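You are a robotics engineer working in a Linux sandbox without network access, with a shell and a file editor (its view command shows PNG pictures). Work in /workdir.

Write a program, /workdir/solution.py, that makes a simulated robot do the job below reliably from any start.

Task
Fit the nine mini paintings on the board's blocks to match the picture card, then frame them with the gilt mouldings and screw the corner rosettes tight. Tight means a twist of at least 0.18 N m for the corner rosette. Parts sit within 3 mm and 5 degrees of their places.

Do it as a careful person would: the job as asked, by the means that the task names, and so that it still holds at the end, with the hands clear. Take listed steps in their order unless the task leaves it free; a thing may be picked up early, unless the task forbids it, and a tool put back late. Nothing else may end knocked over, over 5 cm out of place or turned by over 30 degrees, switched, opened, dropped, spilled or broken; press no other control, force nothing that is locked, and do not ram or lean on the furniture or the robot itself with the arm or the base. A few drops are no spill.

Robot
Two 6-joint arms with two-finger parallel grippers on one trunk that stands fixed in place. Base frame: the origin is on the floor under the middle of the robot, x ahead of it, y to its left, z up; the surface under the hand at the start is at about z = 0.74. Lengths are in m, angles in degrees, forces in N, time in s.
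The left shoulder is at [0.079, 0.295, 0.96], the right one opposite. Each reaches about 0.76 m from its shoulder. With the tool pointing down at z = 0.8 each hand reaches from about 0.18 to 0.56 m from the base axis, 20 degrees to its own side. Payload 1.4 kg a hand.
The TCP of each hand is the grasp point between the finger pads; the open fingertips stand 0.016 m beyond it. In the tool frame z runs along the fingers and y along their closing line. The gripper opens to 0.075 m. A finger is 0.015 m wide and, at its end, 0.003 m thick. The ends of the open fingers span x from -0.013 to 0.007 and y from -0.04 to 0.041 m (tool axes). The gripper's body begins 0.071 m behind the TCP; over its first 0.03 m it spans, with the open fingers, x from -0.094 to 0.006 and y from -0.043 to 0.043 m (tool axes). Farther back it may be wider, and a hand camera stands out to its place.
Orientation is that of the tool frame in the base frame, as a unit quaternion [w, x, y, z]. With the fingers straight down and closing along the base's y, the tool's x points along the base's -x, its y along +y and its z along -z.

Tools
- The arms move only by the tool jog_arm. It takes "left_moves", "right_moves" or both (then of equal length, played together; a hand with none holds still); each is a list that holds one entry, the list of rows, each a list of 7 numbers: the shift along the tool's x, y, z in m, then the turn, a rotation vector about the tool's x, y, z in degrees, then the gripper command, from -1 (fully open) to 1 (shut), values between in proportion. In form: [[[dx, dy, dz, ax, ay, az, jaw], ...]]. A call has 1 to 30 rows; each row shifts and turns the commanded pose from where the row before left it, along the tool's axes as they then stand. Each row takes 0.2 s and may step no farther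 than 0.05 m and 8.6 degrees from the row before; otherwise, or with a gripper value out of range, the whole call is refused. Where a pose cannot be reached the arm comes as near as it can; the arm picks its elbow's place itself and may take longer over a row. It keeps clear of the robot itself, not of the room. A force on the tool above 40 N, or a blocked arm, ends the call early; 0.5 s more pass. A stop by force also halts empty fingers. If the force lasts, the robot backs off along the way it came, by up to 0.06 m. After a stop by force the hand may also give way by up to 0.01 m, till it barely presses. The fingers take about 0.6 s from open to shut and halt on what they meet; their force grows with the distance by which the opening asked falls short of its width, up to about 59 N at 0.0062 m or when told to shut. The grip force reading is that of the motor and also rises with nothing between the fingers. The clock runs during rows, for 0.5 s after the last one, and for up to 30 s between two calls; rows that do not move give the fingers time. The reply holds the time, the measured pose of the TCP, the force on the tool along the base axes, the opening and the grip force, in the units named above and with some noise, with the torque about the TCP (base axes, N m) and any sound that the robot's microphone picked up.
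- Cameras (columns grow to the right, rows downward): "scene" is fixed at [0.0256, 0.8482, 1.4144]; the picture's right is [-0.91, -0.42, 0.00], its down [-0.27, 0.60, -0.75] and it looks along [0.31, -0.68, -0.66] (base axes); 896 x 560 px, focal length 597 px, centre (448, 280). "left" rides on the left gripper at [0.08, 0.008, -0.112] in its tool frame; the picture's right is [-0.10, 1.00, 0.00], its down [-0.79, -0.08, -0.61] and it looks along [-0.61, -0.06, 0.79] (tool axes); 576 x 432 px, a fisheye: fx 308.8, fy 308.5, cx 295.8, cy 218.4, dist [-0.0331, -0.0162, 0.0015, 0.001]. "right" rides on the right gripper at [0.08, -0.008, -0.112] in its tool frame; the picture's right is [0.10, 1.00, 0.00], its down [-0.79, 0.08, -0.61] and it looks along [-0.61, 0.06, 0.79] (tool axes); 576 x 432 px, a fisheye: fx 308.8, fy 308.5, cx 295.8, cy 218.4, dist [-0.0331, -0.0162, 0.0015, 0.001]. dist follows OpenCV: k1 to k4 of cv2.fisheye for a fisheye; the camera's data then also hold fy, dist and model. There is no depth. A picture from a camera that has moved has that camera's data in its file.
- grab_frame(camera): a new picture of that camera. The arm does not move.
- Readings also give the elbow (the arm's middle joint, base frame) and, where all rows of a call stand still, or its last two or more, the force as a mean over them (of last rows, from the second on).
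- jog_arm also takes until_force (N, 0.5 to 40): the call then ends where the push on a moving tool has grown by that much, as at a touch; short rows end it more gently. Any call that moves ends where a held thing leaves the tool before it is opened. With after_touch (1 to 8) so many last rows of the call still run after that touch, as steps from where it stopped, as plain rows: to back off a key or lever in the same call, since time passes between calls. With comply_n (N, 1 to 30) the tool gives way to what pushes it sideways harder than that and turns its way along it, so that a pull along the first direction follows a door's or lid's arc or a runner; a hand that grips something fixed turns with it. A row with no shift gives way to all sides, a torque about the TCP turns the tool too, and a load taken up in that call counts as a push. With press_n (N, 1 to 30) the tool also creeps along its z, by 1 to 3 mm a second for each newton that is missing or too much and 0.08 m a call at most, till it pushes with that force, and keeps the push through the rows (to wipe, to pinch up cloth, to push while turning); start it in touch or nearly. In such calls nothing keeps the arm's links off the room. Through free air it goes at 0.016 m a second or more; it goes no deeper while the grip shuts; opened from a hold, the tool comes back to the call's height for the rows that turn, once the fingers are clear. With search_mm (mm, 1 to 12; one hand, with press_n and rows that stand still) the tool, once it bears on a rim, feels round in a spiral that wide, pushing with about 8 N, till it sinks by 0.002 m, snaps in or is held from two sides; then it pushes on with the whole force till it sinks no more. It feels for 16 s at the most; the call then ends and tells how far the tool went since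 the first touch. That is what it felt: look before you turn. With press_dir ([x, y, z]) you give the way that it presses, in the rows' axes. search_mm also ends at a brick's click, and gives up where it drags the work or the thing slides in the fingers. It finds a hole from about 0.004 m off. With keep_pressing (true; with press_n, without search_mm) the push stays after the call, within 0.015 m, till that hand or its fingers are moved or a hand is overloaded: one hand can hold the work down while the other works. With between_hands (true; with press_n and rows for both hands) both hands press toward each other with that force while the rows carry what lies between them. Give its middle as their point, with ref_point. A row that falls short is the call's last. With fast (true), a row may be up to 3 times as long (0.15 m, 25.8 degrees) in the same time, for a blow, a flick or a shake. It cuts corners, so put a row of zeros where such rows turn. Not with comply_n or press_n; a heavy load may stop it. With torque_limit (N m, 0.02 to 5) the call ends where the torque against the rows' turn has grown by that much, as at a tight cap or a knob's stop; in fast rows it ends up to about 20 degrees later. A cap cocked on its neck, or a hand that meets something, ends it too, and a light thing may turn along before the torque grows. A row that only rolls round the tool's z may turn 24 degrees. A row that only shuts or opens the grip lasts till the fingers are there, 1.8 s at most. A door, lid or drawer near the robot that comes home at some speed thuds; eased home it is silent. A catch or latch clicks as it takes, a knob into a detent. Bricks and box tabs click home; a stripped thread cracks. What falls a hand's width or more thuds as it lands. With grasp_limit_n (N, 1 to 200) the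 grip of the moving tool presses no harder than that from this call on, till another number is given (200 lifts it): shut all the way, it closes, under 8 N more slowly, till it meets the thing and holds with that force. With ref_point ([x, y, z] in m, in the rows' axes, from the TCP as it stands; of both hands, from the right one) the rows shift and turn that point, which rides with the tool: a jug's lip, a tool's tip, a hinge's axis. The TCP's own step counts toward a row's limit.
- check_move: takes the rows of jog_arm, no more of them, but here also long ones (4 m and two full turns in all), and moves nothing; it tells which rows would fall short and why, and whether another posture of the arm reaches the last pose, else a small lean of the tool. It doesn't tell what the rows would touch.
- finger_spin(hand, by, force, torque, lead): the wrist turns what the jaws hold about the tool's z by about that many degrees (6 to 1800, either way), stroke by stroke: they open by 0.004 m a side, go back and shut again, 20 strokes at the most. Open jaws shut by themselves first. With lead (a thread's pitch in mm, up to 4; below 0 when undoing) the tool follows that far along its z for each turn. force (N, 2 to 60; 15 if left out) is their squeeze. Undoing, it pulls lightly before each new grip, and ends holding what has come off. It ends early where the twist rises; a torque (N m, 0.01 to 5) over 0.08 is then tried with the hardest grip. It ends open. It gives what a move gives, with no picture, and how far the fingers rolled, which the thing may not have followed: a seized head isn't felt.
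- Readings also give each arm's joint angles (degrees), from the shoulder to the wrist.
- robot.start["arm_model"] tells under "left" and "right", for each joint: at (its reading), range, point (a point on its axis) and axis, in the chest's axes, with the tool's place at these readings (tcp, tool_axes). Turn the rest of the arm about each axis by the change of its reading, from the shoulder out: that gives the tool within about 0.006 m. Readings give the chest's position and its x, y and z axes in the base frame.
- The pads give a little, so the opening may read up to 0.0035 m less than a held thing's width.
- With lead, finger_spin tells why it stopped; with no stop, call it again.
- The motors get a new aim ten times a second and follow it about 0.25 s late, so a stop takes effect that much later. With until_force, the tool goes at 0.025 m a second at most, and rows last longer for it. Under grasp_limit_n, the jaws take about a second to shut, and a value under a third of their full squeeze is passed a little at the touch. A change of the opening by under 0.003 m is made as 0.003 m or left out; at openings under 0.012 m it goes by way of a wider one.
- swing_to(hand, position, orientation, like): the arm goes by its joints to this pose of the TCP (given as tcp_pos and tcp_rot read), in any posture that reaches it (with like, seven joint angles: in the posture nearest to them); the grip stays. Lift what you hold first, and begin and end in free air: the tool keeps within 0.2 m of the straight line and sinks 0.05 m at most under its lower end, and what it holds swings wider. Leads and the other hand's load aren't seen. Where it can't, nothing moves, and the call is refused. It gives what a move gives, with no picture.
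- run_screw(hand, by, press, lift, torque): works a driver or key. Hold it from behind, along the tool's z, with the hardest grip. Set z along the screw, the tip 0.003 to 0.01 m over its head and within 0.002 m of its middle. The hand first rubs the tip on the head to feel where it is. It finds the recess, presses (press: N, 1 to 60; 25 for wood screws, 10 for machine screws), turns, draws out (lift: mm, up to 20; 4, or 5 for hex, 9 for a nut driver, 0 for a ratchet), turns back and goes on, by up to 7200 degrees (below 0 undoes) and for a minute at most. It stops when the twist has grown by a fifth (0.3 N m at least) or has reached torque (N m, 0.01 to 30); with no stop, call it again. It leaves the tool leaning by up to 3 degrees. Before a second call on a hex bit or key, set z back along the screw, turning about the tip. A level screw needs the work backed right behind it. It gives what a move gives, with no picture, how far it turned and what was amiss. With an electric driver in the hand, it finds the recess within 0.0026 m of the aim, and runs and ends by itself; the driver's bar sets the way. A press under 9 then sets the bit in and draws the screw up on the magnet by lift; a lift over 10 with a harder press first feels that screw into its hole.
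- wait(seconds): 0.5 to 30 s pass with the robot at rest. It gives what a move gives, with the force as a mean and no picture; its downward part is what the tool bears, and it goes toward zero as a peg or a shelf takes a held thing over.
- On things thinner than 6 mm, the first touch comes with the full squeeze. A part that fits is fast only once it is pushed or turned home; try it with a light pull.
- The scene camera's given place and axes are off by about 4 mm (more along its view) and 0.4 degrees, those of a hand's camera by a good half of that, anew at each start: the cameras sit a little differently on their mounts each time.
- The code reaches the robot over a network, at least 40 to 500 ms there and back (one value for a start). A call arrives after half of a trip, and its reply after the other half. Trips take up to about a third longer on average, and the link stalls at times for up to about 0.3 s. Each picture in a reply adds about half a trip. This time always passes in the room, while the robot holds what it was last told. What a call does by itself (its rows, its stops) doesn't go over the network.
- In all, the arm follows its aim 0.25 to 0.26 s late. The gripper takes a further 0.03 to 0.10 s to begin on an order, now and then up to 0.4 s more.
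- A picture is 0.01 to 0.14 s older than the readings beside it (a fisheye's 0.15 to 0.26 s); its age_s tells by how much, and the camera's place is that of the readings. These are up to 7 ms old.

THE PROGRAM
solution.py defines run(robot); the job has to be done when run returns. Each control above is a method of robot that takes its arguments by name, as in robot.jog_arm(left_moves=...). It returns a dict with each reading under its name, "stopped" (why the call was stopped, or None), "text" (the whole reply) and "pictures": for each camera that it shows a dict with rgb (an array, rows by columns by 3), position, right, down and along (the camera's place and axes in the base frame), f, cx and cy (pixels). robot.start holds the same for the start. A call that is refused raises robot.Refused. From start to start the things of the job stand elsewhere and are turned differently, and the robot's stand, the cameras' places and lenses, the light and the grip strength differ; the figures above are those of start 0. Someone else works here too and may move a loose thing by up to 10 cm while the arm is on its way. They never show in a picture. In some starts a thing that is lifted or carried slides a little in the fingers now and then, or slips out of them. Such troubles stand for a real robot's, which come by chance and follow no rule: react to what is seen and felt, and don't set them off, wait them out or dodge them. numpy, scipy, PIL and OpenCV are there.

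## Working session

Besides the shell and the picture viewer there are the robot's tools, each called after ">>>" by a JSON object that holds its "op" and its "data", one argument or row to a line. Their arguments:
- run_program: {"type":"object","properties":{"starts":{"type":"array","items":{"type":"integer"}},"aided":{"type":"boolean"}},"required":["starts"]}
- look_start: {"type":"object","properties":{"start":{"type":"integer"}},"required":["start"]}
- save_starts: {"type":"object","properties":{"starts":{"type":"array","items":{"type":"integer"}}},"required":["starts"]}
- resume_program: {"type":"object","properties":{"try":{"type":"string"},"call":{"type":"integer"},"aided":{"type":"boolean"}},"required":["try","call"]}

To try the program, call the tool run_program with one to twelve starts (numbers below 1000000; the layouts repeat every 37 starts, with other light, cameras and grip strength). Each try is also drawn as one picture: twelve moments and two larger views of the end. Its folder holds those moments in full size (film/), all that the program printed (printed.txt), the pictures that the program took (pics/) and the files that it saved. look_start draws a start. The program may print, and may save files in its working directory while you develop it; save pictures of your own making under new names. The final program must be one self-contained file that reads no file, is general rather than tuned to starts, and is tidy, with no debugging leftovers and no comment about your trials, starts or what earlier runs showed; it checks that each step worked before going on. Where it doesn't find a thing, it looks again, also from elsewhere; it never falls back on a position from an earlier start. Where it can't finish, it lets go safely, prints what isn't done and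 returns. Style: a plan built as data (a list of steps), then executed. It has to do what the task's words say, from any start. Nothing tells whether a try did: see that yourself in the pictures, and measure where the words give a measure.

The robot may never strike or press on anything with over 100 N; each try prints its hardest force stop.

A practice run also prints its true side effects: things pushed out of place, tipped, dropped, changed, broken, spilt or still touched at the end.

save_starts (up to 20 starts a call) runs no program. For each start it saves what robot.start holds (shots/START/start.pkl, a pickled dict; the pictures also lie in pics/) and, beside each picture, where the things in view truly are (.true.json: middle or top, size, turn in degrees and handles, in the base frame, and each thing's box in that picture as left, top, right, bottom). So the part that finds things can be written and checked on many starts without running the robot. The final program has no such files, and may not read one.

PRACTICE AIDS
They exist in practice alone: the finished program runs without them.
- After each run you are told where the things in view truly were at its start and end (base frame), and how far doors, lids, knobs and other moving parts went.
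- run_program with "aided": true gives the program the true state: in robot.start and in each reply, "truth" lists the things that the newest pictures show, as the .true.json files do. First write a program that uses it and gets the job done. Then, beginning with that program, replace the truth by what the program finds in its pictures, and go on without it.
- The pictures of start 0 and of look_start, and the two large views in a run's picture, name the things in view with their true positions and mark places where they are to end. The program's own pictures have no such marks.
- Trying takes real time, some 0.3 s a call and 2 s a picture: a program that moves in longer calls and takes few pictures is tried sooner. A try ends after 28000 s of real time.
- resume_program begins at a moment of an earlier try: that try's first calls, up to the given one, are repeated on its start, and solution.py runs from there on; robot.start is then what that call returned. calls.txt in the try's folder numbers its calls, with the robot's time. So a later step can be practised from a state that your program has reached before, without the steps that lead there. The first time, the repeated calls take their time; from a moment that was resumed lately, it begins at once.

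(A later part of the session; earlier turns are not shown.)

```bash
cd /workdir; cat src/h_job.py
```

```text
# ------------------------------------------------------------------------------------------ job

# Hand poses of the left arm (x, y, z, heading, tilt); the right arm mirrors them.
SURVEY = [(0.42, 0.50, 0.98, 90, 0), (0.44, 0.32, 0.98, 90, 0), (0.42, 0.40, 0.98, 0, 25), (0.30, 0.40, 0.98, 0, 0),
          (0.44, 0.28, 0.98, -90, 0), (0.32, 0.12, 0.98, 0, 0), (0.40, 0.10, 0.98, 0, 20), (0.36, 0.10, 1.0, 0, 45),
          (0.48, 0.12, 0.98, 0, 45)]
PARKED = (0.2, 0.47, 0.98, 45, 0)
MOST_TOUCHES, MOST_STROKES = 18, 18
SEEN_OFF = shift(0.9 * MM)  # a held rosette looks this much farther from the camera than its hole is
GRIP_HEIGHT = 0.0315  # of the fingertips on a started rosette, in the board's frame: any lower, they sweep the mouldings out
LIGHT_PULL = 3  # N
PLAY = 2 * MM  # left between mouldings and studs at first: a rosette that snaps onto its stud jolts the board
TWIST_RISE, TIGHT = 0.15, 0.38  # N m; TIGHT leaves room for the error of the reading


def mirrored(arm, x, y, z, heading, tilt):
    return stance(x, y * arm.side, z, heading * arm.side, tilt)


class Job:
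    """The robot's skills for this job."""

    def __init__(self, robot):
        self.robot, self.scene = robot, Scene()
        self.arms = [Arm(robot, "left"), Arm(robot, "right")]
        self.first_views = [View(arm, robot.start["pictures"][arm.name]) for arm in self.arms]
        self.random, self.doubt = np.random.default_rng(0), 0.0

    def room(self, without=None):
        return Room(self.scene, self.arms, without)

    def choose(self, efforts, otherwise):
        """The index of the least effort; the more often a step has failed, the more chance has a say."""
        if not np.isfinite(efforts).any():
            raise Setback(otherwise)
        return np.unravel_index((efforts + self.doubt * self.random.random(np.shape(efforts))).argmin(), np.shape(efforts))

    # ---- moving and looking

    def park(self, arm):
        if norm(place_of(arm.hand) - place_of(mirrored(arm, *PARKED))) > 0.04:
            arm.follow(self.room().way(arm, mirrored(arm, *PARKED)))

    def travel(self, arm, goal):
        self.park(self.arms[arm is self.arms[0]])
        if abs(arm.sag).max() > 1 * DEG:
            arm.reset_aim()
        arm.follow(self.room().way(arm, goal), rest=2)

    def look(self, arm):
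        if arm.joints[2] < STEADY_ELBOW + 20 * DEG:
            arm.pause(1)
        picture = self.robot.grab_frame(camera=arm.name)["pictures"][arm.name]
        arm.read_camera(picture)
        return View(arm, picture)

    def look_from(self, arm, hand):
        self.travel(arm, hand)
        return self.look(arm)

    def look_at(self, part):
        """Looks at a fitted part from where it shows well, and measures the board."""
        room, choices, efforts = self.room(), [], []
        for view in self.first_views:
            hands = room.viewpoints(view.arm, part.pose)
            if len(hands):
                choices += [(view.arm, hand) for hand in hands]
                efforts += list(room.view_efforts(view, hands, part))
        arm, hand = choices[self.choose(efforts, "there is nowhere to look from")[0]]
        arm.opening = FULLY_OPEN
        view = self.look_from(arm, hand)
        self.see_board(view)
        return view

    def nearest_arm(self, pose):
        return self.arms[int(pose[1, 3] < 0)]

    def get_to_know(self, arm):
        """Looks over an arm's side of the table and calibrates the arm. Returns its views and the board's pose."""
        arm.opening = FULLY_OPEN
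        views = [self.look_from(arm, mirrored(arm, *pose)) for pose in SURVEY]
        arm.fingertips = find_fingertips(views)
        board, sightings = search_bare_board(views)
        board, _ = calibrate(arm, sightings, board)
        board_views = [self.look_from(arm, hand) for hand in self.room().outlooks(arm, board, 7)]
        for _ in range(2):
            board, agreeing = recalibrate(arm, views + board_views, board)
        if agreeing < 7:
            raise Setback(f"the views of the {arm.name} hand do not agree")
        return views, board

    def survey(self):
        """Calibrates the arms, reads the card and finds the parts."""
        scene = self.scene
        views, boards = zip(*(self.get_to_know(arm) for arm in self.arms))
        scene.board = boards[1]
        if miss(*boards)[0] < 0.018:
            scene.board = boards[0] @ motion(step_of(inv(boards[0]) @ boards[1]) / 2)
            for arm, board in zip(self.arms, boards):
                arm.frame = scene.board @ inv(board) @ arm.frame
        scene.board_home = scene.board
        self.read_card([view for some in views for view in some[-2:]][::-1])
        views = views[0] + views[1]
        scene.set_table(views)
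        scene.working_pose = self.room().working_pose()
        scene.parts = scene.paintings + [Part(kind, shape) for kind, shape in [(MOULDING, MOULDING_SHAPE), (ROSETTE, ROSETTE_SHAPE)] * 4]
        scene.search_parts(views, scene.parts)

    def read_card(self, views):
        card = next((card for card in (sight_card(view, search_card(view)) for view in views) if card is not None), None)
        if card is None:
            raise Setback("the card is not in sight")
        self.scene.set_card(card)
        arm = self.nearest_arm(card)
        for aside in (0, 0.07, -0.07):
            if len(read_artworks(views, card)) < len(CELLS):
                hand = stance(min(card[0, 3] - 0.2, 0.5), card[1, 3] + aside, 1.03, 0, 45)
                views.append(self.look_from(arm, shift(min(arm.solve(hand)[1] - 0.02, 0)) @ hand))
        arts = read_artworks(views, card)
        if len(arts) < len(CELLS):
            raise Setback("the card's picture is not seen whole")
        self.scene.paintings = [Part(PAINTING, painting_shape(art)) for art in arts]

    def find(self, part):
        """Looks for a part around where it was last, and then all over the table. If it stands on edge, it is tipped over."""
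        scene, sightings = self.scene, []
        spots = [(self.nearest_arm(spot), spot) for spot in (part.last_known, scene.board) if spot is not None]
        tour = [(arm, hand) for arm, spot in spots for hand in self.random.permutation(self.room().viewpoints(arm, spot))[:4]]
        tour += [(arm, mirrored(arm, *pose)) for arm in self.arms[::1 if part.kind is PAINTING else -1] for pose in SURVEY]
        for arm, hand in tour:
            arm.opening = FULLY_OPEN
            view = self.look_from(arm, hand)
            scene.review(view)
            sightings.append((view, scene.board))
            if part.pose is not None:
                return
        if part.kind is not PAINTING and part.last_known is not None:
            scene.search_askew(sightings, part, self.random)
        for lost in scene.lost():
            lost.sought |= lost is part or lost.last_known is None
        if part.pose is None and (standing := scene.search_standing([view for view, _ in sightings])) is not None:
            part.last_known = standing
            self.tip_over(standing @ HEADINGS[::len(HEADINGS) // 2])
        if part.pose is None:
            raise Setback(f"a {part.kind.name} is not to be found")

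    def see_board(self, view, within=np.inf):
        """Measures the board in a view; it has to lie within some distance of where it was."""
        before = self.scene.board
        if not (self.scene.sight_board(view) or self.scene.search_board(view)):
            raise Setback("the board is not where it was")
        if miss(self.scene.board, before)[0] > within:
            raise Setback("the board has been moved")

    # ---- carrying

    def lower(self, arm, hand, within):
        """Lowers the hand gently to a pose. Returns whether it came near enough in height."""
        for extra in (0, 3 * MM):
            arm.go(shift(z=-extra) @ hand, stride=5 * MM, rest=2, free=False)
            if miss(arm.hand, hand)[1] < within:
                return True
        return False

    def descend(self, arm, hand, locate, short=0.0):
        """Goes down to a hand pose, or stays where the fingers come to rest not too far short of it.
        On the way, locate(view) tells that pose anew."""
        hand = locate(self.look_from(arm, shift(z=HOVER) @ hand))
        arm.go(shift(z=0.02) @ hand, stride=0.015)
        arm.settle(shift(z=0.02) @ hand, 1.5 * MM)
        hand = locate(self.look(arm))
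        arm.settle(shift(z=0.02) @ hand, 1.5 * MM)
        if self.lower(arm, hand, (4 + 2 * min(self.doubt, 1)) * MM):
            arm.settle(hand, 1.2 * MM)
        elif miss(arm.hand, hand)[1] < short:
            arm.go(arm.hand, free=False)
        else:
            raise Setback("the fingers met something")

    def grasp(self, arm, hand, width, locate, short=0.0):
        """Closes the fingers on something. Returns whether it has the width that it should have."""
        arm.opening = width + 0.014
        self.descend(arm, hand, locate, short)
        arm.grip(0)
        if not THINNEST < arm.gap < width + 5 * MM:
            raise Setback("the fingers did not close on the part")
        return abs(arm.gap - width + 1 * MM) < 2.5 * MM

    def see_part(self, view, part):
        """Measures a loose part anew, and searches the view for it if it has been moved.
        One that does not look right time and again counts as askew."""
        guess, face_down = part.pose, part.face_down
        flat = guess[2, 3] < TABLE + 6 * MM and lean_of(guess) < 3 * DEG
        found = not part.askew and self.scene.sight(view, part, levelled(guess) if flat else guess, 7 * MM, 3 * MM, (1 if flat else 3) * DEG)
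        if found:
            part.pose = levelled(found.pose) if flat else found.pose
            part.face_down = is_plain(view, part.pose) if part.kind is MOULDING else face_down
        elif part.askew or self.doubt >= 1 and self.random.random() < 0.5:
            part.askew = True
            self.scene.sight_board(view)
        else:
            part.lose()
            self.scene.review(view)
        if part.pose is not None and part.kind is ROSETTE:
            part.pose = part.pose @ turn(Z, yaw_of(guess) - yaw_of(part.pose))
        if part.pose is None or miss(part.pose, guess)[0] > 0.02 or miss(part.pose, guess)[2] > 12 * DEG:
            raise Setback(f"the {part.kind.name} is not where it was")
        if part.face_down != face_down:
            raise Setback(f"the {part.kind.name} lies the other way up")

    def take(self, hop):
        """Grasps a part and lifts it; among others on the board, its upper edge will do.
        A rosette that lies face down is pinched high, so that it can pivot."""
        arm, part, width = hop.arm, hop.part, hop.part.kind.width
        grasp = shift(z=5 * MM * (part.face_down and part.kind is ROSETTE)) @ hop.grasp

        def locate(view):
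            self.see_part(view, part)
            hand, room = part.pose @ grasp, self.room(part)
            if not arm.reaches(hand, -3 * MM):
                raise Setback(f"the {part.kind.name} lies out of this grasp's reach")
            arm.opening = width + next((play for play in (0.014, 0.009)
                                        if part.askew or not room.meets(apply(hand, hand_cloud(width + play + 2 * MM)), 0)), 0.006)
            return hand

        part.pose = part.pose @ turn(Z, yaw_of(hop.source) - yaw_of(part.pose))
        if not self.grasp(arm, hop.source @ grasp, width, locate, 9 * MM * (part in self.scene.strays())):
            part.askew = True
        arm.held, arm.load = part, inv(arm.hand) @ part.pose
        part.lose()
        arm.go(shift(z=HOVER) @ arm.hand, stride=0.015, rest=2)
        self.see_load(self.look(arm))

    def see_load(self, view):
        """Measures how the part sits in the hand. Returns whether the picture shows that."""
        arm, part = view.arm, view.arm.held
        if arm.gap < THINNEST:
            raise Setback(f"the {part.kind.name} has slipped from the fingers")
        part.askew |= arm.gap < part.kind.width - 5 * MM
        if part.kind is ROSETTE and self.scene.over_board(view.hand):
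            found = fit_held(view, GEM, arm.load, 1.5 * MM, 1e-5, 1e-4)
        else:
            found = track_held(view, part.kind, part.shape, arm.load)
        seen = found.support > (0.8 if part.kind is MOULDING else 0.65)
        if seen:
            arm.load = inv(view.hand) @ found.pose
        return seen

    def let_go(self, arm, aside=np.eye(4)):
        """Opens the fingers a little and lifts the hand off the part, with some shift aside."""
        part = arm.held
        part.pose, arm.held = arm.hand @ arm.load, None
        arm.go(arm.hand, free=False)
        arm.grip(part.kind.width + 7 * MM)
        arm.go(aside @ shift(z=0.015) @ arm.hand, stride=5 * MM, rest=0, free=False)
        arm.go(shift(z=HOVER - 0.01) @ arm.hand, stride=0.015, rest=2)

    def lay_down(self, arm, spot):
        """Lays the held part on a spot of the table. If the fingers hold it on edge, it is then tipped over."""
        self.see_load(self.look_from(arm, shift(z=HOVER) @ spot @ inv(arm.load)))
        hand, on_edge = spot @ inv(arm.load), arm.gap < arm.held.kind.width - 5 * MM
        arm.go(shift(z=0.015) @ hand, stride=0.015)
        if arm.held.askew:
            self.set_down(arm)
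            if on_edge:
                self.tip_over(upright(*place_of(spot), yaw_of(hand) + np.array([-QUARTER, QUARTER])))
        elif self.lower(arm, shift(z=-2 * MM) @ hand, 7 * MM):
            self.let_go(arm)
        else:
            raise Setback("the spot on the table is not free")

    def set_down(self, arm):
        """Lowers the held part straight down till it rests on something, and lets go."""
        part, lowest = arm.held, apply(arm.hand @ arm.load, arm.held.shape[0].hull)[:, Z].min()
        with suppress(Setback):
            arm.go(shift(z=TABLE - lowest) @ arm.hand, stride=5 * MM, rest=2, free=False)
        self.let_go(arm)
        part.lose()

    def push(self, part, contact, length):
        """Pushes a part along the table with the shut fingers, from a contact on its rim."""
        before, run = part.pose, shift(np.array([-RUN_UP, length]))
        index, grasp = self.choose(self.room(part).efforts(FINGER, contact @ run).sum(0), f"the {part.kind.name} lies out of reach")
        arm, grasp, contact = self.arms[index], FINGER.grasps[grasp], inv(levelled(before)) @ contact

        def locate(view):
            self.see_part(view, part)
            return shift(z=0.015) @ levelled(part.pose) @ contact @ run[0] @ grasp

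        arm.opening = 0
        self.descend(arm, shift(z=0.015) @ levelled(before) @ contact @ run[0] @ grasp, locate)
        start, end = levelled(part.pose) @ contact @ run @ grasp
        part.lose(end)
        arm.go(start, end, stride=5 * MM, rest=2, free=False)
        self.look_around(arm)

    def look_around(self, arm):
        """Lifts the empty hand and looks where things have got to."""
        arm.go(shift(z=0.03) @ arm.hand, stride=0.01, free=False)
< truncated lines 300-417 >
...se, within, within_angle):
        aside, _, angle = miss(self.scene.board, pose)
        return aside < within and angle < within_angle

    def board_suits(self):
        if self.scene.fitted():
            return np.isfinite(self.room().work_effort(self.scene.board, PLACES))
        return self.board_is_at(self.scene.working_pose, 8 * MM, 3 * DEG)

    def board_is_back(self):
        return self.board_is_at(self.scene.board_home, 0.04, 24 * DEG)

    def return_board(self):
        """Slides the board back to near where it stood."""
        scene, off = self.scene, inv(self.scene.board_home) @ self.scene.board
        scene.part_at(PAINTING_PLACES[4]).checked = False
        self.slide_board(scene.board_home @ upright(*0.02 * unit(place_of(off)[:2]), 0, np.clip(yaw_of(off), -15 * DEG, 15 * DEG)), 0.01)

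    def pull_board(self):
        """Slides the board within reach, after clearing its way."""
        scene = self.scene
        path = widened(paint(blank(), apply(np.array([scene.board, scene.working_pose]), BOARD[0].hull).reshape(-1, 3), 1), 8 * MM)
        for part in scene.loose():
            if part.pose is not None and at(path, part.hull).any():
                self.put_aside(part, widened(path, 0.015))
        self.slide_board(scene.working_pose, 4 * MM)

    def slide_board(self, goal, within):
        """Slides the board by its middle, with the fingers closing along the way if they can."""
        scene = self.scene
        handle = MIDDLE_PAINTING if scene.part_at(PAINTING_PLACES[4]) else MIDDLE_BLOCK
        efforts = self.room().efforts(handle, scene.board[None], fingers=False)[0]
        efforts += abs((scene.board @ handle.grasps)[:, :3, X] @ unit(place_of(goal) - place_of(scene.board)))
        efforts += self.room().efforts(handle, goal[None], fingers=False)[0]
        index, grasp = self.choose(efforts, "the board is out of reach")
        arm, grasp = self.arms[index], handle.grasps[grasp]

        def locate(view):
            self.see_board(view, 0.02)
            return levelled(scene.board) @ grasp

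        if not self.grasp(arm, scene.board @ grasp, handle.width, locate):
            raise Setback("the fingers did not close on the board")
        grasp = inv(levelled(scene.board)) @ arm.hand
        slack = np.clip(yaw_of(inv(scene.board) @ goal), -2 * DEG, 2 * DEG) * (handle is MIDDLE_PAINTING)
        arm.haul(goal @ turn(Z, slack) @ grasp, within)
        scene.set_board(levelled(arm.hand @ inv(grasp)))
        arm.grip(handle.width + 8 * MM)
        arm.go(shift(z=HOVER + 0.02) @ arm.hand, stride=0.01, rest=2)
        self.see_board(self.look(arm))
        if miss(scene.board, goal)[0] > within + 8 * MM:
            raise Setback("the board did not come along")

    # ---- fitting

    def bring(self, parts, place):
        """Brings one of these parts over its place. Returns the arm and the place, turned as the part will be."""
        hop = self.fetch(parts, lambda room: room.fitting(parts[0].kind, self.scene.board, place, FIRST_TURN))
        if hop.part.face_down or hop.part.askew:
            raise Setback(f"the {hop.part.kind.name} is not held face up")
        place = place @ turn(Z, np.round(yaw_of(inv(self.scene.board @ place) @ hop.target) / (15 * DEG)) * 15 * DEG)
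        self.travel(hop.arm, raised(self.scene.board @ place, TABLE + 0.055) @ inv(hop.arm.load))
        self.see_work(hop.arm)
        return hop.arm, place

    def see_work(self, arm):
        """Measures the held part and the board in one picture. Returns the part's pose in the board's frame."""
        view, load = self.look(arm), arm.load
        self.see_load(view)
        self.see_board(view, 0.03)
        if arm.held.askew or lean_of(inv(load) @ arm.load) > 10 * DEG:
            raise Setback(f"the {arm.held.kind.name} has swung in the fingers")
        return inv(self.scene.board) @ view.hand @ arm.load

    def hand_for(self, arm, pose):
        """The hand's pose that puts the held part at a pose in the board's frame."""
        return self.scene.board @ pose @ inv(arm.load)

    def align(self, arm, pose, within):
        """Holds the part at a pose over the board, going by sight."""
        for _ in range(3):
            arm.go(self.hand_for(arm, pose), stride=0.01)
            arm.settle(self.hand_for(arm, pose), within)
            aside, above, angle = miss(self.see_work(arm), pose)
            if aside < 1.5 * within and abs(above) < 2.5 * MM and angle < 1.5 * DEG:
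                return

    def steer(self, arm, pose, arrived, tries, firm=(1, 1, 0)):
        """Slides the held part toward a pose by sight. The aim leads it ever more against friction where it is
        firm (1), gives way where it is soft (-1), and hunts about if that does not do. Returns whether it has arrived."""
        lead, firm, seen = np.zeros(3), np.array(firm), inv(self.scene.board) @ arm.hand @ arm.load
        for count in range(tries):
            error = place_of(inv(pose) @ seen)
            lead = np.clip(np.where(firm < 0, error, lead - firm * error * (count > 0)), -7 * MM, 7 * MM)
            hunt = self.random.normal(0, 1.2 * MM, 3) * abs(firm) * (count > 2)
            arm.go(self.hand_for(arm, pose @ shift(*lead + hunt)), stride=4 * MM, rest=2, free=False)
            seen = self.see_work(arm)
            if arrived(seen):
                return True
        return False

    def leave_fitted(self, arm, place, aside=np.eye(4)):
        """Lets go of a part and makes sure that it sits in its place."""
        part = arm.held
        self.let_go(arm, aside)
        part.place, part.pose = place, self.scene.board @ place
        view = self.look(arm)
        if not self.scene.sight_board(view) or part.kind is MOULDING or not self.scene.sits(view, part):
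            self.check(part)

    def fit_painting(self, place):
        arm, _ = self.bring([part for part, its in zip(self.scene.paintings, PAINTING_PLACES) if its is place], place)
        for _ in range(3):
            self.align(arm, shift(z=0.012) @ place, 0.8 * MM)
            if self.steer(arm, place, lambda seen: miss(seen, place)[1] < 4 * MM, 6):
                return self.leave_fitted(arm, place)
        raise Setback("the painting does not go onto its block")

    def lay_moulding(self, place):
        """Lowers a moulding beside its studs, slides it in till its mitres centre it, and sets it down with some play."""
        def gap(seen):
            return (inv(place) @ seen)[1, 3]

        arm, _ = self.bring(self.scene.loose(MOULDING), place)
        beside = np.clip(arm.solve(self.hand_for(arm, place))[1] - 0.01, 8 * MM, 0.016)
        outside = 0.03 if self.scene.rosettes_on(place) else beside
        self.align(arm, place @ shift(0, outside, 0.032), 1.5 * MM)
        for out in sorted({outside, beside}, reverse=True):
            self.align(arm, place @ shift(0, out, 4 * MM), 1 * MM)
        self.steer(arm, place @ shift(0, -1 * MM, 2 * MM), lambda seen: gap(seen) < 0.8 * MM, 5, (-1, 1, 0.5))
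        self.steer(arm, place @ shift(0, PLAY, -3 * MM), lambda seen: abs(gap(seen) - PLAY) < 0.9 * MM, 5, (-1, 1, 0))
        if np.greater(miss(inv(self.scene.board) @ arm.hand @ arm.load, place)[:2], (0.012, 5 * MM)).any():
            raise Setback("the moulding does not go between its studs")
        self.leave_fitted(arm, place, shift(*(self.scene.board @ place)[:3, Y] * -1.5 * MM))

    def touch(self, arm, pose):
        """Sets the held rosette down lightly at a pose over the board. Returns the height at which it stops."""
        hover = shift(z=5.5 * MM) @ pose
        arm.go(shift(z=5 * MM) @ arm.hand, self.hand_for(arm, hover), stride=4 * MM)
        self.see_work(arm)
        arm.settle(self.hand_for(arm, hover), (1.2 * MM, 1.2 * MM, 3 * MM), 2)
        arm.go(self.hand_for(arm, shift(z=-4.5 * MM) @ pose), stride=3 * MM, rest=2, free=False)
        return (arm.hand @ arm.load)[2, 3] + FLEX * arm.force[Z]

    def is_fast(self, arm):
        """Pulls lightly at the held rosette. Returns whether its thread holds it."""
        start = arm.hand
        for rise in np.arange(2, 11, 2) * MM:
            arm.go(shift(z=rise) @ start, rest=2, free=False)
            if arm.force[Z] < -LIGHT_PULL or miss(arm.hand, start)[1] > 3 * MM:
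                break
        return arm.force[Z] < -LIGHT_PULL

    def start_rosette(self, place):
        """Feels for the top of a stud, tries the rosette on it until it sinks lower than that, and turns it onto the thread."""
        self.scene.doubt_all()
        arm, top = self.bring(self.scene.loose(ROSETTE), place)
        felt = np.mean([self.touch(arm, top @ shift(0, aside)) for aside in (-5 * MM, 5 * MM)])
        level, sight = (self.scene.board @ top)[2, 3], place_of(inv(arm.load) @ arm.mount())
        arm.load = arm.load @ shift(*(level - felt) * sight / sight[Z])
        for count in range(MOST_TOUCHES):
            aside = self.random.normal(0, min(count / 4, 1) * MM, 2)
            if self.touch(arm, top @ SEEN_OFF @ shift(*aside)) < level + 0.45 * SUNK:
                turned = top @ turn(Z, np.linspace(0, -FIRST_TURN, 13)) @ SEEN_OFF
                arm.go(*self.hand_for(arm, shift(z=-4.5 * MM) @ turned), rest=2, free=False)
                if self.is_fast(arm):
                    return self.leave_fitted(arm, place)
        raise Setback("the rosette does not go onto its stud")

    def resists(self, arm):
        """Turns the gripped rosette on in small steps, far enough for the fingers to settle between its lobes.
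        Returns whether the twist shows it to be tight."""
        centre, twists = shift(*place_of(arm.hand)), []
        for hand in centre @ turn(Z, np.arange(-2, -41, -2) * DEG) @ inv(centre) @ arm.hand:
            arm.go(hand, rest=3, free=False)
            twists.append(arm.torque[Z])
            if max(twists) > TIGHT or len(twists) > 4 and max(twists) < TWIST_RISE:
                break
        return max(twists) > TIGHT

    def stroke(self, arm, hands, gently):
        """Grips a started rosette and turns it along these hand poses. Returns whether it resists."""
        arm.settle(shift(z=0.012) @ hands[0], 4 * MM)
        if not self.lower(arm, hands[0], 6 * MM):
            raise Setback("the fingers met something")
        arm.settle(hands[0], (3 * MM, 3 * MM, 1.2 * MM), 6)
        arm.grip(0)
        if abs(arm.gap - ROSETTE.width + 1.5 * MM) > 2.5 * MM:
            raise Setback("the fingers did not close on the rosette")
        if miss(arm.hand, hands[0])[1] < -2 * MM:
            return False
        if not gently:
            with suppress(Setback):
                arm.go(*hands[1:], free=False, torque_limit=TWIST_RISE)
                return False
        return self.resists(arm)

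    def tighten(self, place):
        """Screws a started rosette down, stroke by stroke, until it has resisted in two grips running."""
        scene, part = self.scene, self.scene.part_at(place)
        scene.doubt_all()
        heading, index, grasp = self.choose(self.room(part).fitting(ROSETTE, scene.board, place)[1], "the rosette is out of reach")
        arm, over, resisted = self.arms[index], shift(z=0.012), False
        grasps = HEADINGS[heading] @ turn(Z, np.linspace(0, -STROKE, 25)) @ ROSETTE.grasps[grasp]
        arm.opening = ROSETTE.width + 0.02
        self.travel(arm, over @ scene.board @ place @ shift(z=0.01) @ grasps[0])
        for _ in range(MOST_STROKES):
            view = self.look(arm)
            self.see_board(view, 0.02)
            if not scene.sits(view, part):
                self.check(part)
                raise Setback("the rosette is not where the hand expects it")
            hands = levelled(scene.board @ shift(*place_of(inv(scene.board) @ part.pose)[:2], GRIP_HEIGHT - ROSETTE.depth)) @ grasps
            resists = self.stroke(arm, hands, gently=resisted)
            arm.go(arm.hand, free=False)
            arm.grip(ROSETTE.width + 0.02)
            if resists and resisted:
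                part.tight = True
                return arm.go(shift(z=HOVER) @ arm.hand, stride=0.01, free=False)
            arm.go(over @ arm.hand, over @ hands[0], rest=2)
            resisted = resists
        raise Setback("the rosette does not get tight")

    # ---- checking

    def nudge(self, part, along, play, run_up=0.03):
        """Pushes a moulding in from outside with the shut fingers, so far from its middle, and leaves it some play."""
        scene, outside, inside = self.scene, part.place @ shift(along, run_up), part.place @ shift(along, 0.012 + 2 * play)
        index, grasp = self.choose(self.room().efforts(NUDGE, (scene.board @ outside)[None])[0], "the moulding is out of reach")
        arm, grasp = self.arms[index], NUDGE.grasps[grasp]
        arm.opening = 0
        self.see_board(self.look_from(arm, shift(z=HOVER) @ scene.board @ outside @ grasp), 0.02)
        start = scene.board @ outside @ grasp
        if self.lower(arm, start, 4 * MM):
            arm.go(scene.board @ inside @ grasp, stride=3 * MM, rest=2, free=False)
        arm.go(start, shift(z=HOVER) @ start, stride=0.01, free=False)

    def is_home(self, part):
        """Looks, if need be from several sides, whether a part sits in its place. Unless a rosette clamps it, a moulding
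        that has crept out is nudged back, and from farther off if its edge is not to be seen near its place."""
        play, free = PLAY * bool(self.scene.loose(ROSETTE)), not self.scene.is_clamped(part)
        for count in range(7):
            view = self.look_at(part)
            if part.kind is not MOULDING:
                if self.scene.sits(view, part):
                    return True
            elif (gaps := self.scene.gaps(view, part)) is not None:
                out = gaps > (1 + 0.3 * count) * MM + 1.75 * play
                if free and out.any():
                    self.nudge(part, 0.6 * MOULDING_ENDS[out, X].mean(), play)
                    continue
                if np.hypot(gaps.mean(), free * np.ptp(gaps) / 2) < 2.7 * MM + 1.75 * play:
                    return True
            elif free and count == 1:
                self.nudge(part, 0, play, 0.045)
            self.doubt += 1
        return False

    def check(self, part):
        """A part that does not sit in its place counts as loose again; a moulding under rosettes only if it has fallen off the board."""
        scene, place = self.scene, part.place
        part.checked = self.is_home(part)
        if part.checked:
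            return
        if part.kind is not MOULDING or not scene.rosettes_on(place):
            part.lose()
        elif not scene.is_clamped(part) and scene.gaps(self.look_at(part), part) is None:
            part.lose()
            with suppress(Setback):
                self.find(part)
            if part.pose is None or scene.overlaps_board(part, part.pose):
                part.place, part.pose = place, scene.board @ place
        raise Setback(f"the {part.kind.name} does not sit in its place")
```

```bash
cd /workdir; sed -n 296,420p src/h_job.py; cat src/i_plan.py
```

```text
    def look_around(self, arm):
        """Lifts the empty hand and looks where things have got to."""
        arm.go(shift(z=0.03) @ arm.hand, stride=0.01, free=False)
        arm.opening, hands = FULLY_OPEN, self.room().viewpoints(arm, arm.hand)
        efforts = norm(arm.solve(hands)[0] - arm.joints, axis=1) + 3 * lean_of(hands)
        self.scene.review(self.look_from(arm, hands[self.choose(efforts, "there is nowhere to look from")]))

    def tip_over(self, spots):
        """Sweeps the shut fingers through one of these poses, along its x, above what lies flat."""
        runs = spots[:, None] @ shift(np.array([-0.035, 0.035]), 0, 0.019)
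        way, index, grasp = self.choose([self.room().efforts(FINGER, run).sum(0) for run in runs], "a part stands out of reach")
        arm, (start, end) = self.arms[index], runs[way] @ FINGER.grasps[grasp]
        arm.opening = 0
        self.travel(arm, shift(z=HOVER) @ start)
        arm.go(start, end, stride=8 * MM, free=False)
        self.look_around(arm)

    def turn_over(self, part):
        """Stands a part on its edge and draws it on over that edge, while it pivots in a light grip."""
        def spots_in(room):
            spots, efforts = room.spots(part, near, self.random)
            hands = spots[:, None, None] @ turn(Z, heading[suitable, None] * DEG) @ flip[[0, -1]]
            efforts[..., suitable] = np.stack([room.hand_efforts(arm, hands, hand_cloud(FULLY_OPEN)).sum(-1) for arm in self.arms], 1)
            return spots, np.where(suitable, efforts + norm(place_of(spots) - place_of(near), axis=1)[:, None, None], np.inf)

        near, (heading, offset, _, tilt) = part.pose, part.kind.grips
        suitable = (offset == offset.max()) & (tilt == TILTS[0])
        flip = np.array([stance(x, 0, z, 0, TILTS[-1]) for x, z in part.kind.flip])
        hop = self.fetch([part], spots_in)
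        arm, spot = hop.arm, hop.target @ turn(Z, yaw_of(hop.grasp))
        start, *path = spot @ flip
        self.travel(arm, shift(z=0.02) @ start)
        try:
            arm.grip(0, grasp_limit_n=5)
            arm.go(start, *path, stride=3 * MM, rest=2, free=False)
            arm.go(arm.hand, free=False)
        finally:
            arm.held = None
            part.lose(spot)
            arm.grip(FULLY_OPEN, grasp_limit_n=200)
        self.look_around(arm)
        if part.pose is None:
            self.tip_over(spot[None] @ shift(0.3 * part.kind.width) @ turn(Z, np.pi))

    def fetch(self, parts, goals_in):
        """Takes the part that is easiest to bring to a goal. If need be, it pushes the part into the clear first,
        or changes grasp or hand on the table. Returns the last hop, with the part in hand."""
        for count in range(7):
            if all(part.pose is None for part in parts):
                self.find(parts[0])
            hops = []
            for part in (part for part in parts if part.pose is not None):
                room = self.room(part)
                hops.append(room.next_hop(part, goals_in(room), room.spots(part, part.pose, self.random),
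                                          lambda shape: self.doubt * self.random.random(shape)))
            hop = min(hops, key=lambda hop: hop.effort)
            part, room = hop.part, self.room(hop.part)
            taking = room.efforts(part.kind, turns_of(part.kind, levelled(part.pose))).min() + self.doubt * (count == 0)
            if taking > 3 and not self.scene.over_board(part.pose):
                contacts, efforts = room.pushes(part)
                if efforts.min() + 1.5 < taking:
                    length, contact = self.choose(efforts, "")
                    self.push(part, contacts[contact], PUSHES[length])
                    continue
            if np.isinf(hop.effort):
                raise Setback(f"no grasp leads the {part.kind.name} to its place")
            self.take(hop)
            if hop.final:
                return hop
            self.lay_down(hop.arm, hop.target)
        raise Setback("the part does not get nearer to its place")

    def withdraw(self, arm):
        """Lifts a hand into free air, or, where the robot's body is in the way, up and away from that."""
        try:
            arm.go(raised(arm.hand, TABLE + 0.07), stride=0.015, free=False)
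        except Setback:
            arm.go(shift(0.05, 0, 0.04) @ arm.hand, stride=0.1, free=False)
        arm.reset_aim()

    def recover(self, anywhere):
        """Brings the hands into free air and empties them: onto a free spot, or onto whatever is below."""
        for part in self.scene.lying():
            if part.askew:
                part.lose()
        for arm in self.arms:
            arm.pause(0.5)
            if arm.held and arm.gap < THINNEST:
                arm.held.lose(arm.hand @ arm.load)
                arm.held = None
            if arm.held and arm.held.kind is ROSETTE and self.scene.over_board(arm.hand) and self.is_fast(arm):
                self.let_go(arm)
            if not arm.held and arm.opening < arm.gap - 2 * MM:
                arm.grip(arm.gap + 6 * MM)
            self.withdraw(arm)
            if arm.held:
                self.see_load(self.look(arm))
                spots, _ = self.room().spots(arm.held, arm.hand, self.random)
                hands = spots @ inv(arm.load)
                efforts = self.room().hand_efforts(arm, hands, hand_cloud(arm.gap + 6 * MM))
                efforts += norm(arm.solve(hands)[0] - arm.joints, axis=1) / 2
                if np.isfinite(efforts.min()) and not anywhere:
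                    self.lay_down(arm, spots[efforts.argmin()])
                else:
                    self.set_down(arm)

    def put_aside(self, part, keep_clear=0):
        near = part.pose
        hop = self.fetch([part], lambda room: room.spots(part, near, self.random, keep_clear))
        self.lay_down(hop.arm, hop.target)

    def clear_away(self, part):
        """Lays a stray part flat on the table, unless it proves to sit in its place."""
        part.place = self.scene.place_near(part)
        if part.place is None or not self.is_home(part):
            part.place = None
            self.put_aside(part)

    # ---- the board

    def board_is_at(self, pose, within, within_angle):
        aside, _, angle = miss(self.scene.board, pose)
        return aside < within and angle < within_angle

# ----------------------------------------------------------------------------------------- plan

MOST_FAILURES, MOST_ATTEMPTS = 8, 300


@dataclass(eq=False)
class Step:
    """A step of the plan. Steps of one stage may be taken in any order; a step that comes undone is taken again.
    The job ends when a vital step has failed too often."""
    stage: int
    name: str
    action: object
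    is_done: object
    vital: bool = True
    failures: int = 0


def make_plan(job):
    scene = job.scene

    def each(stage, name, places, action, is_done, vital=True):
        return [Step(stage, f"{name} {number}", partial(action, place), partial(is_done, place), vital)
                for number, place in enumerate(places, 1)]

    def every(stage, name, parts, action, vital=True):
        return Step(stage, name, lambda: action(parts()[0]), lambda: not parts(), vital)

    def check(place):
        job.check(scene.part_at(place))

    def has(quality):
        return lambda place: getattr(scene.part_at(place), quality, False)

    return [Step(0, "read the card and find the parts", job.survey, lambda: scene.parts),
            every(1, "look for lost parts", scene.unsought, job.find, vital=False),
            every(2, "pick up stray parts", scene.strays, job.clear_away),
            every(3, "turn parts face up", scene.upturned, job.turn_over),
            Step(4, "bring the board within reach", job.pull_board, job.board_suits, vital=False),
            *each(5, "fit painting", PAINTING_PLACES, job.fit_painting, scene.part_at),
            *each(6, "lay moulding", MOULDING_PLACES, job.lay_moulding, scene.part_at),
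            *each(7, "check moulding", MOULDING_PLACES, check, has("checked"), vital=False),
            *each(8, "start rosette", ROSETTE_PLACES, job.start_rosette, scene.part_at),
            *each(9, "tighten rosette", ROSETTE_PLACES, job.tighten, has("tight")),
            *each(10, "check painting", PAINTING_PLACES, check, has("checked"), vital=False),
            Step(11, "slide the board back", job.return_board, job.board_is_back, vital=False)]


def next_step(plan):
    """Of the earliest stage's steps that are still to do, the one that has failed least; or None."""
    for _, steps in groupby(plan, key=lambda step: step.stage):
        waiting = [step for step in steps if (step.vital or step.failures < MOST_FAILURES / 2) and not step.is_done()]
        if waiting:
            return min(waiting, key=lambda step: step.failures)
    return None


def attempt(job, name, action):
    """Returns whether an action went through."""
    try:
        action()
        return True
    except (Setback, job.robot.Refused) as setback:
        print(f"{name}: {setback}")
        return False


def execute(job, plan):
    for _ in range(MOST_ATTEMPTS):
        step = next_step(plan)
        if step is None or step.failures >= MOST_FAILURES:
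            break
        job.doubt = 0.5 * step.failures
        recoveries = (attempt(job, "recover", partial(job.recover, anywhere=count > 2)) for count in range(6))
        went_through = attempt(job, step.name, step.action)
        if not (went_through or any(recoveries)):
            break
        step.failures = 0 if went_through and step.is_done() else step.failures + 1


def run(robot):
    job = Job(robot)
    plan = make_plan(job)
    execute(job, plan)
    for arm in job.arms:
        attempt(job, "clear the hands", partial(job.park, arm))
    undone = [step.name for step in plan if not (job.scene.parts and step.is_done())]
    print("Not done: " + "; ".join(undone) if undone else "Done.")
```

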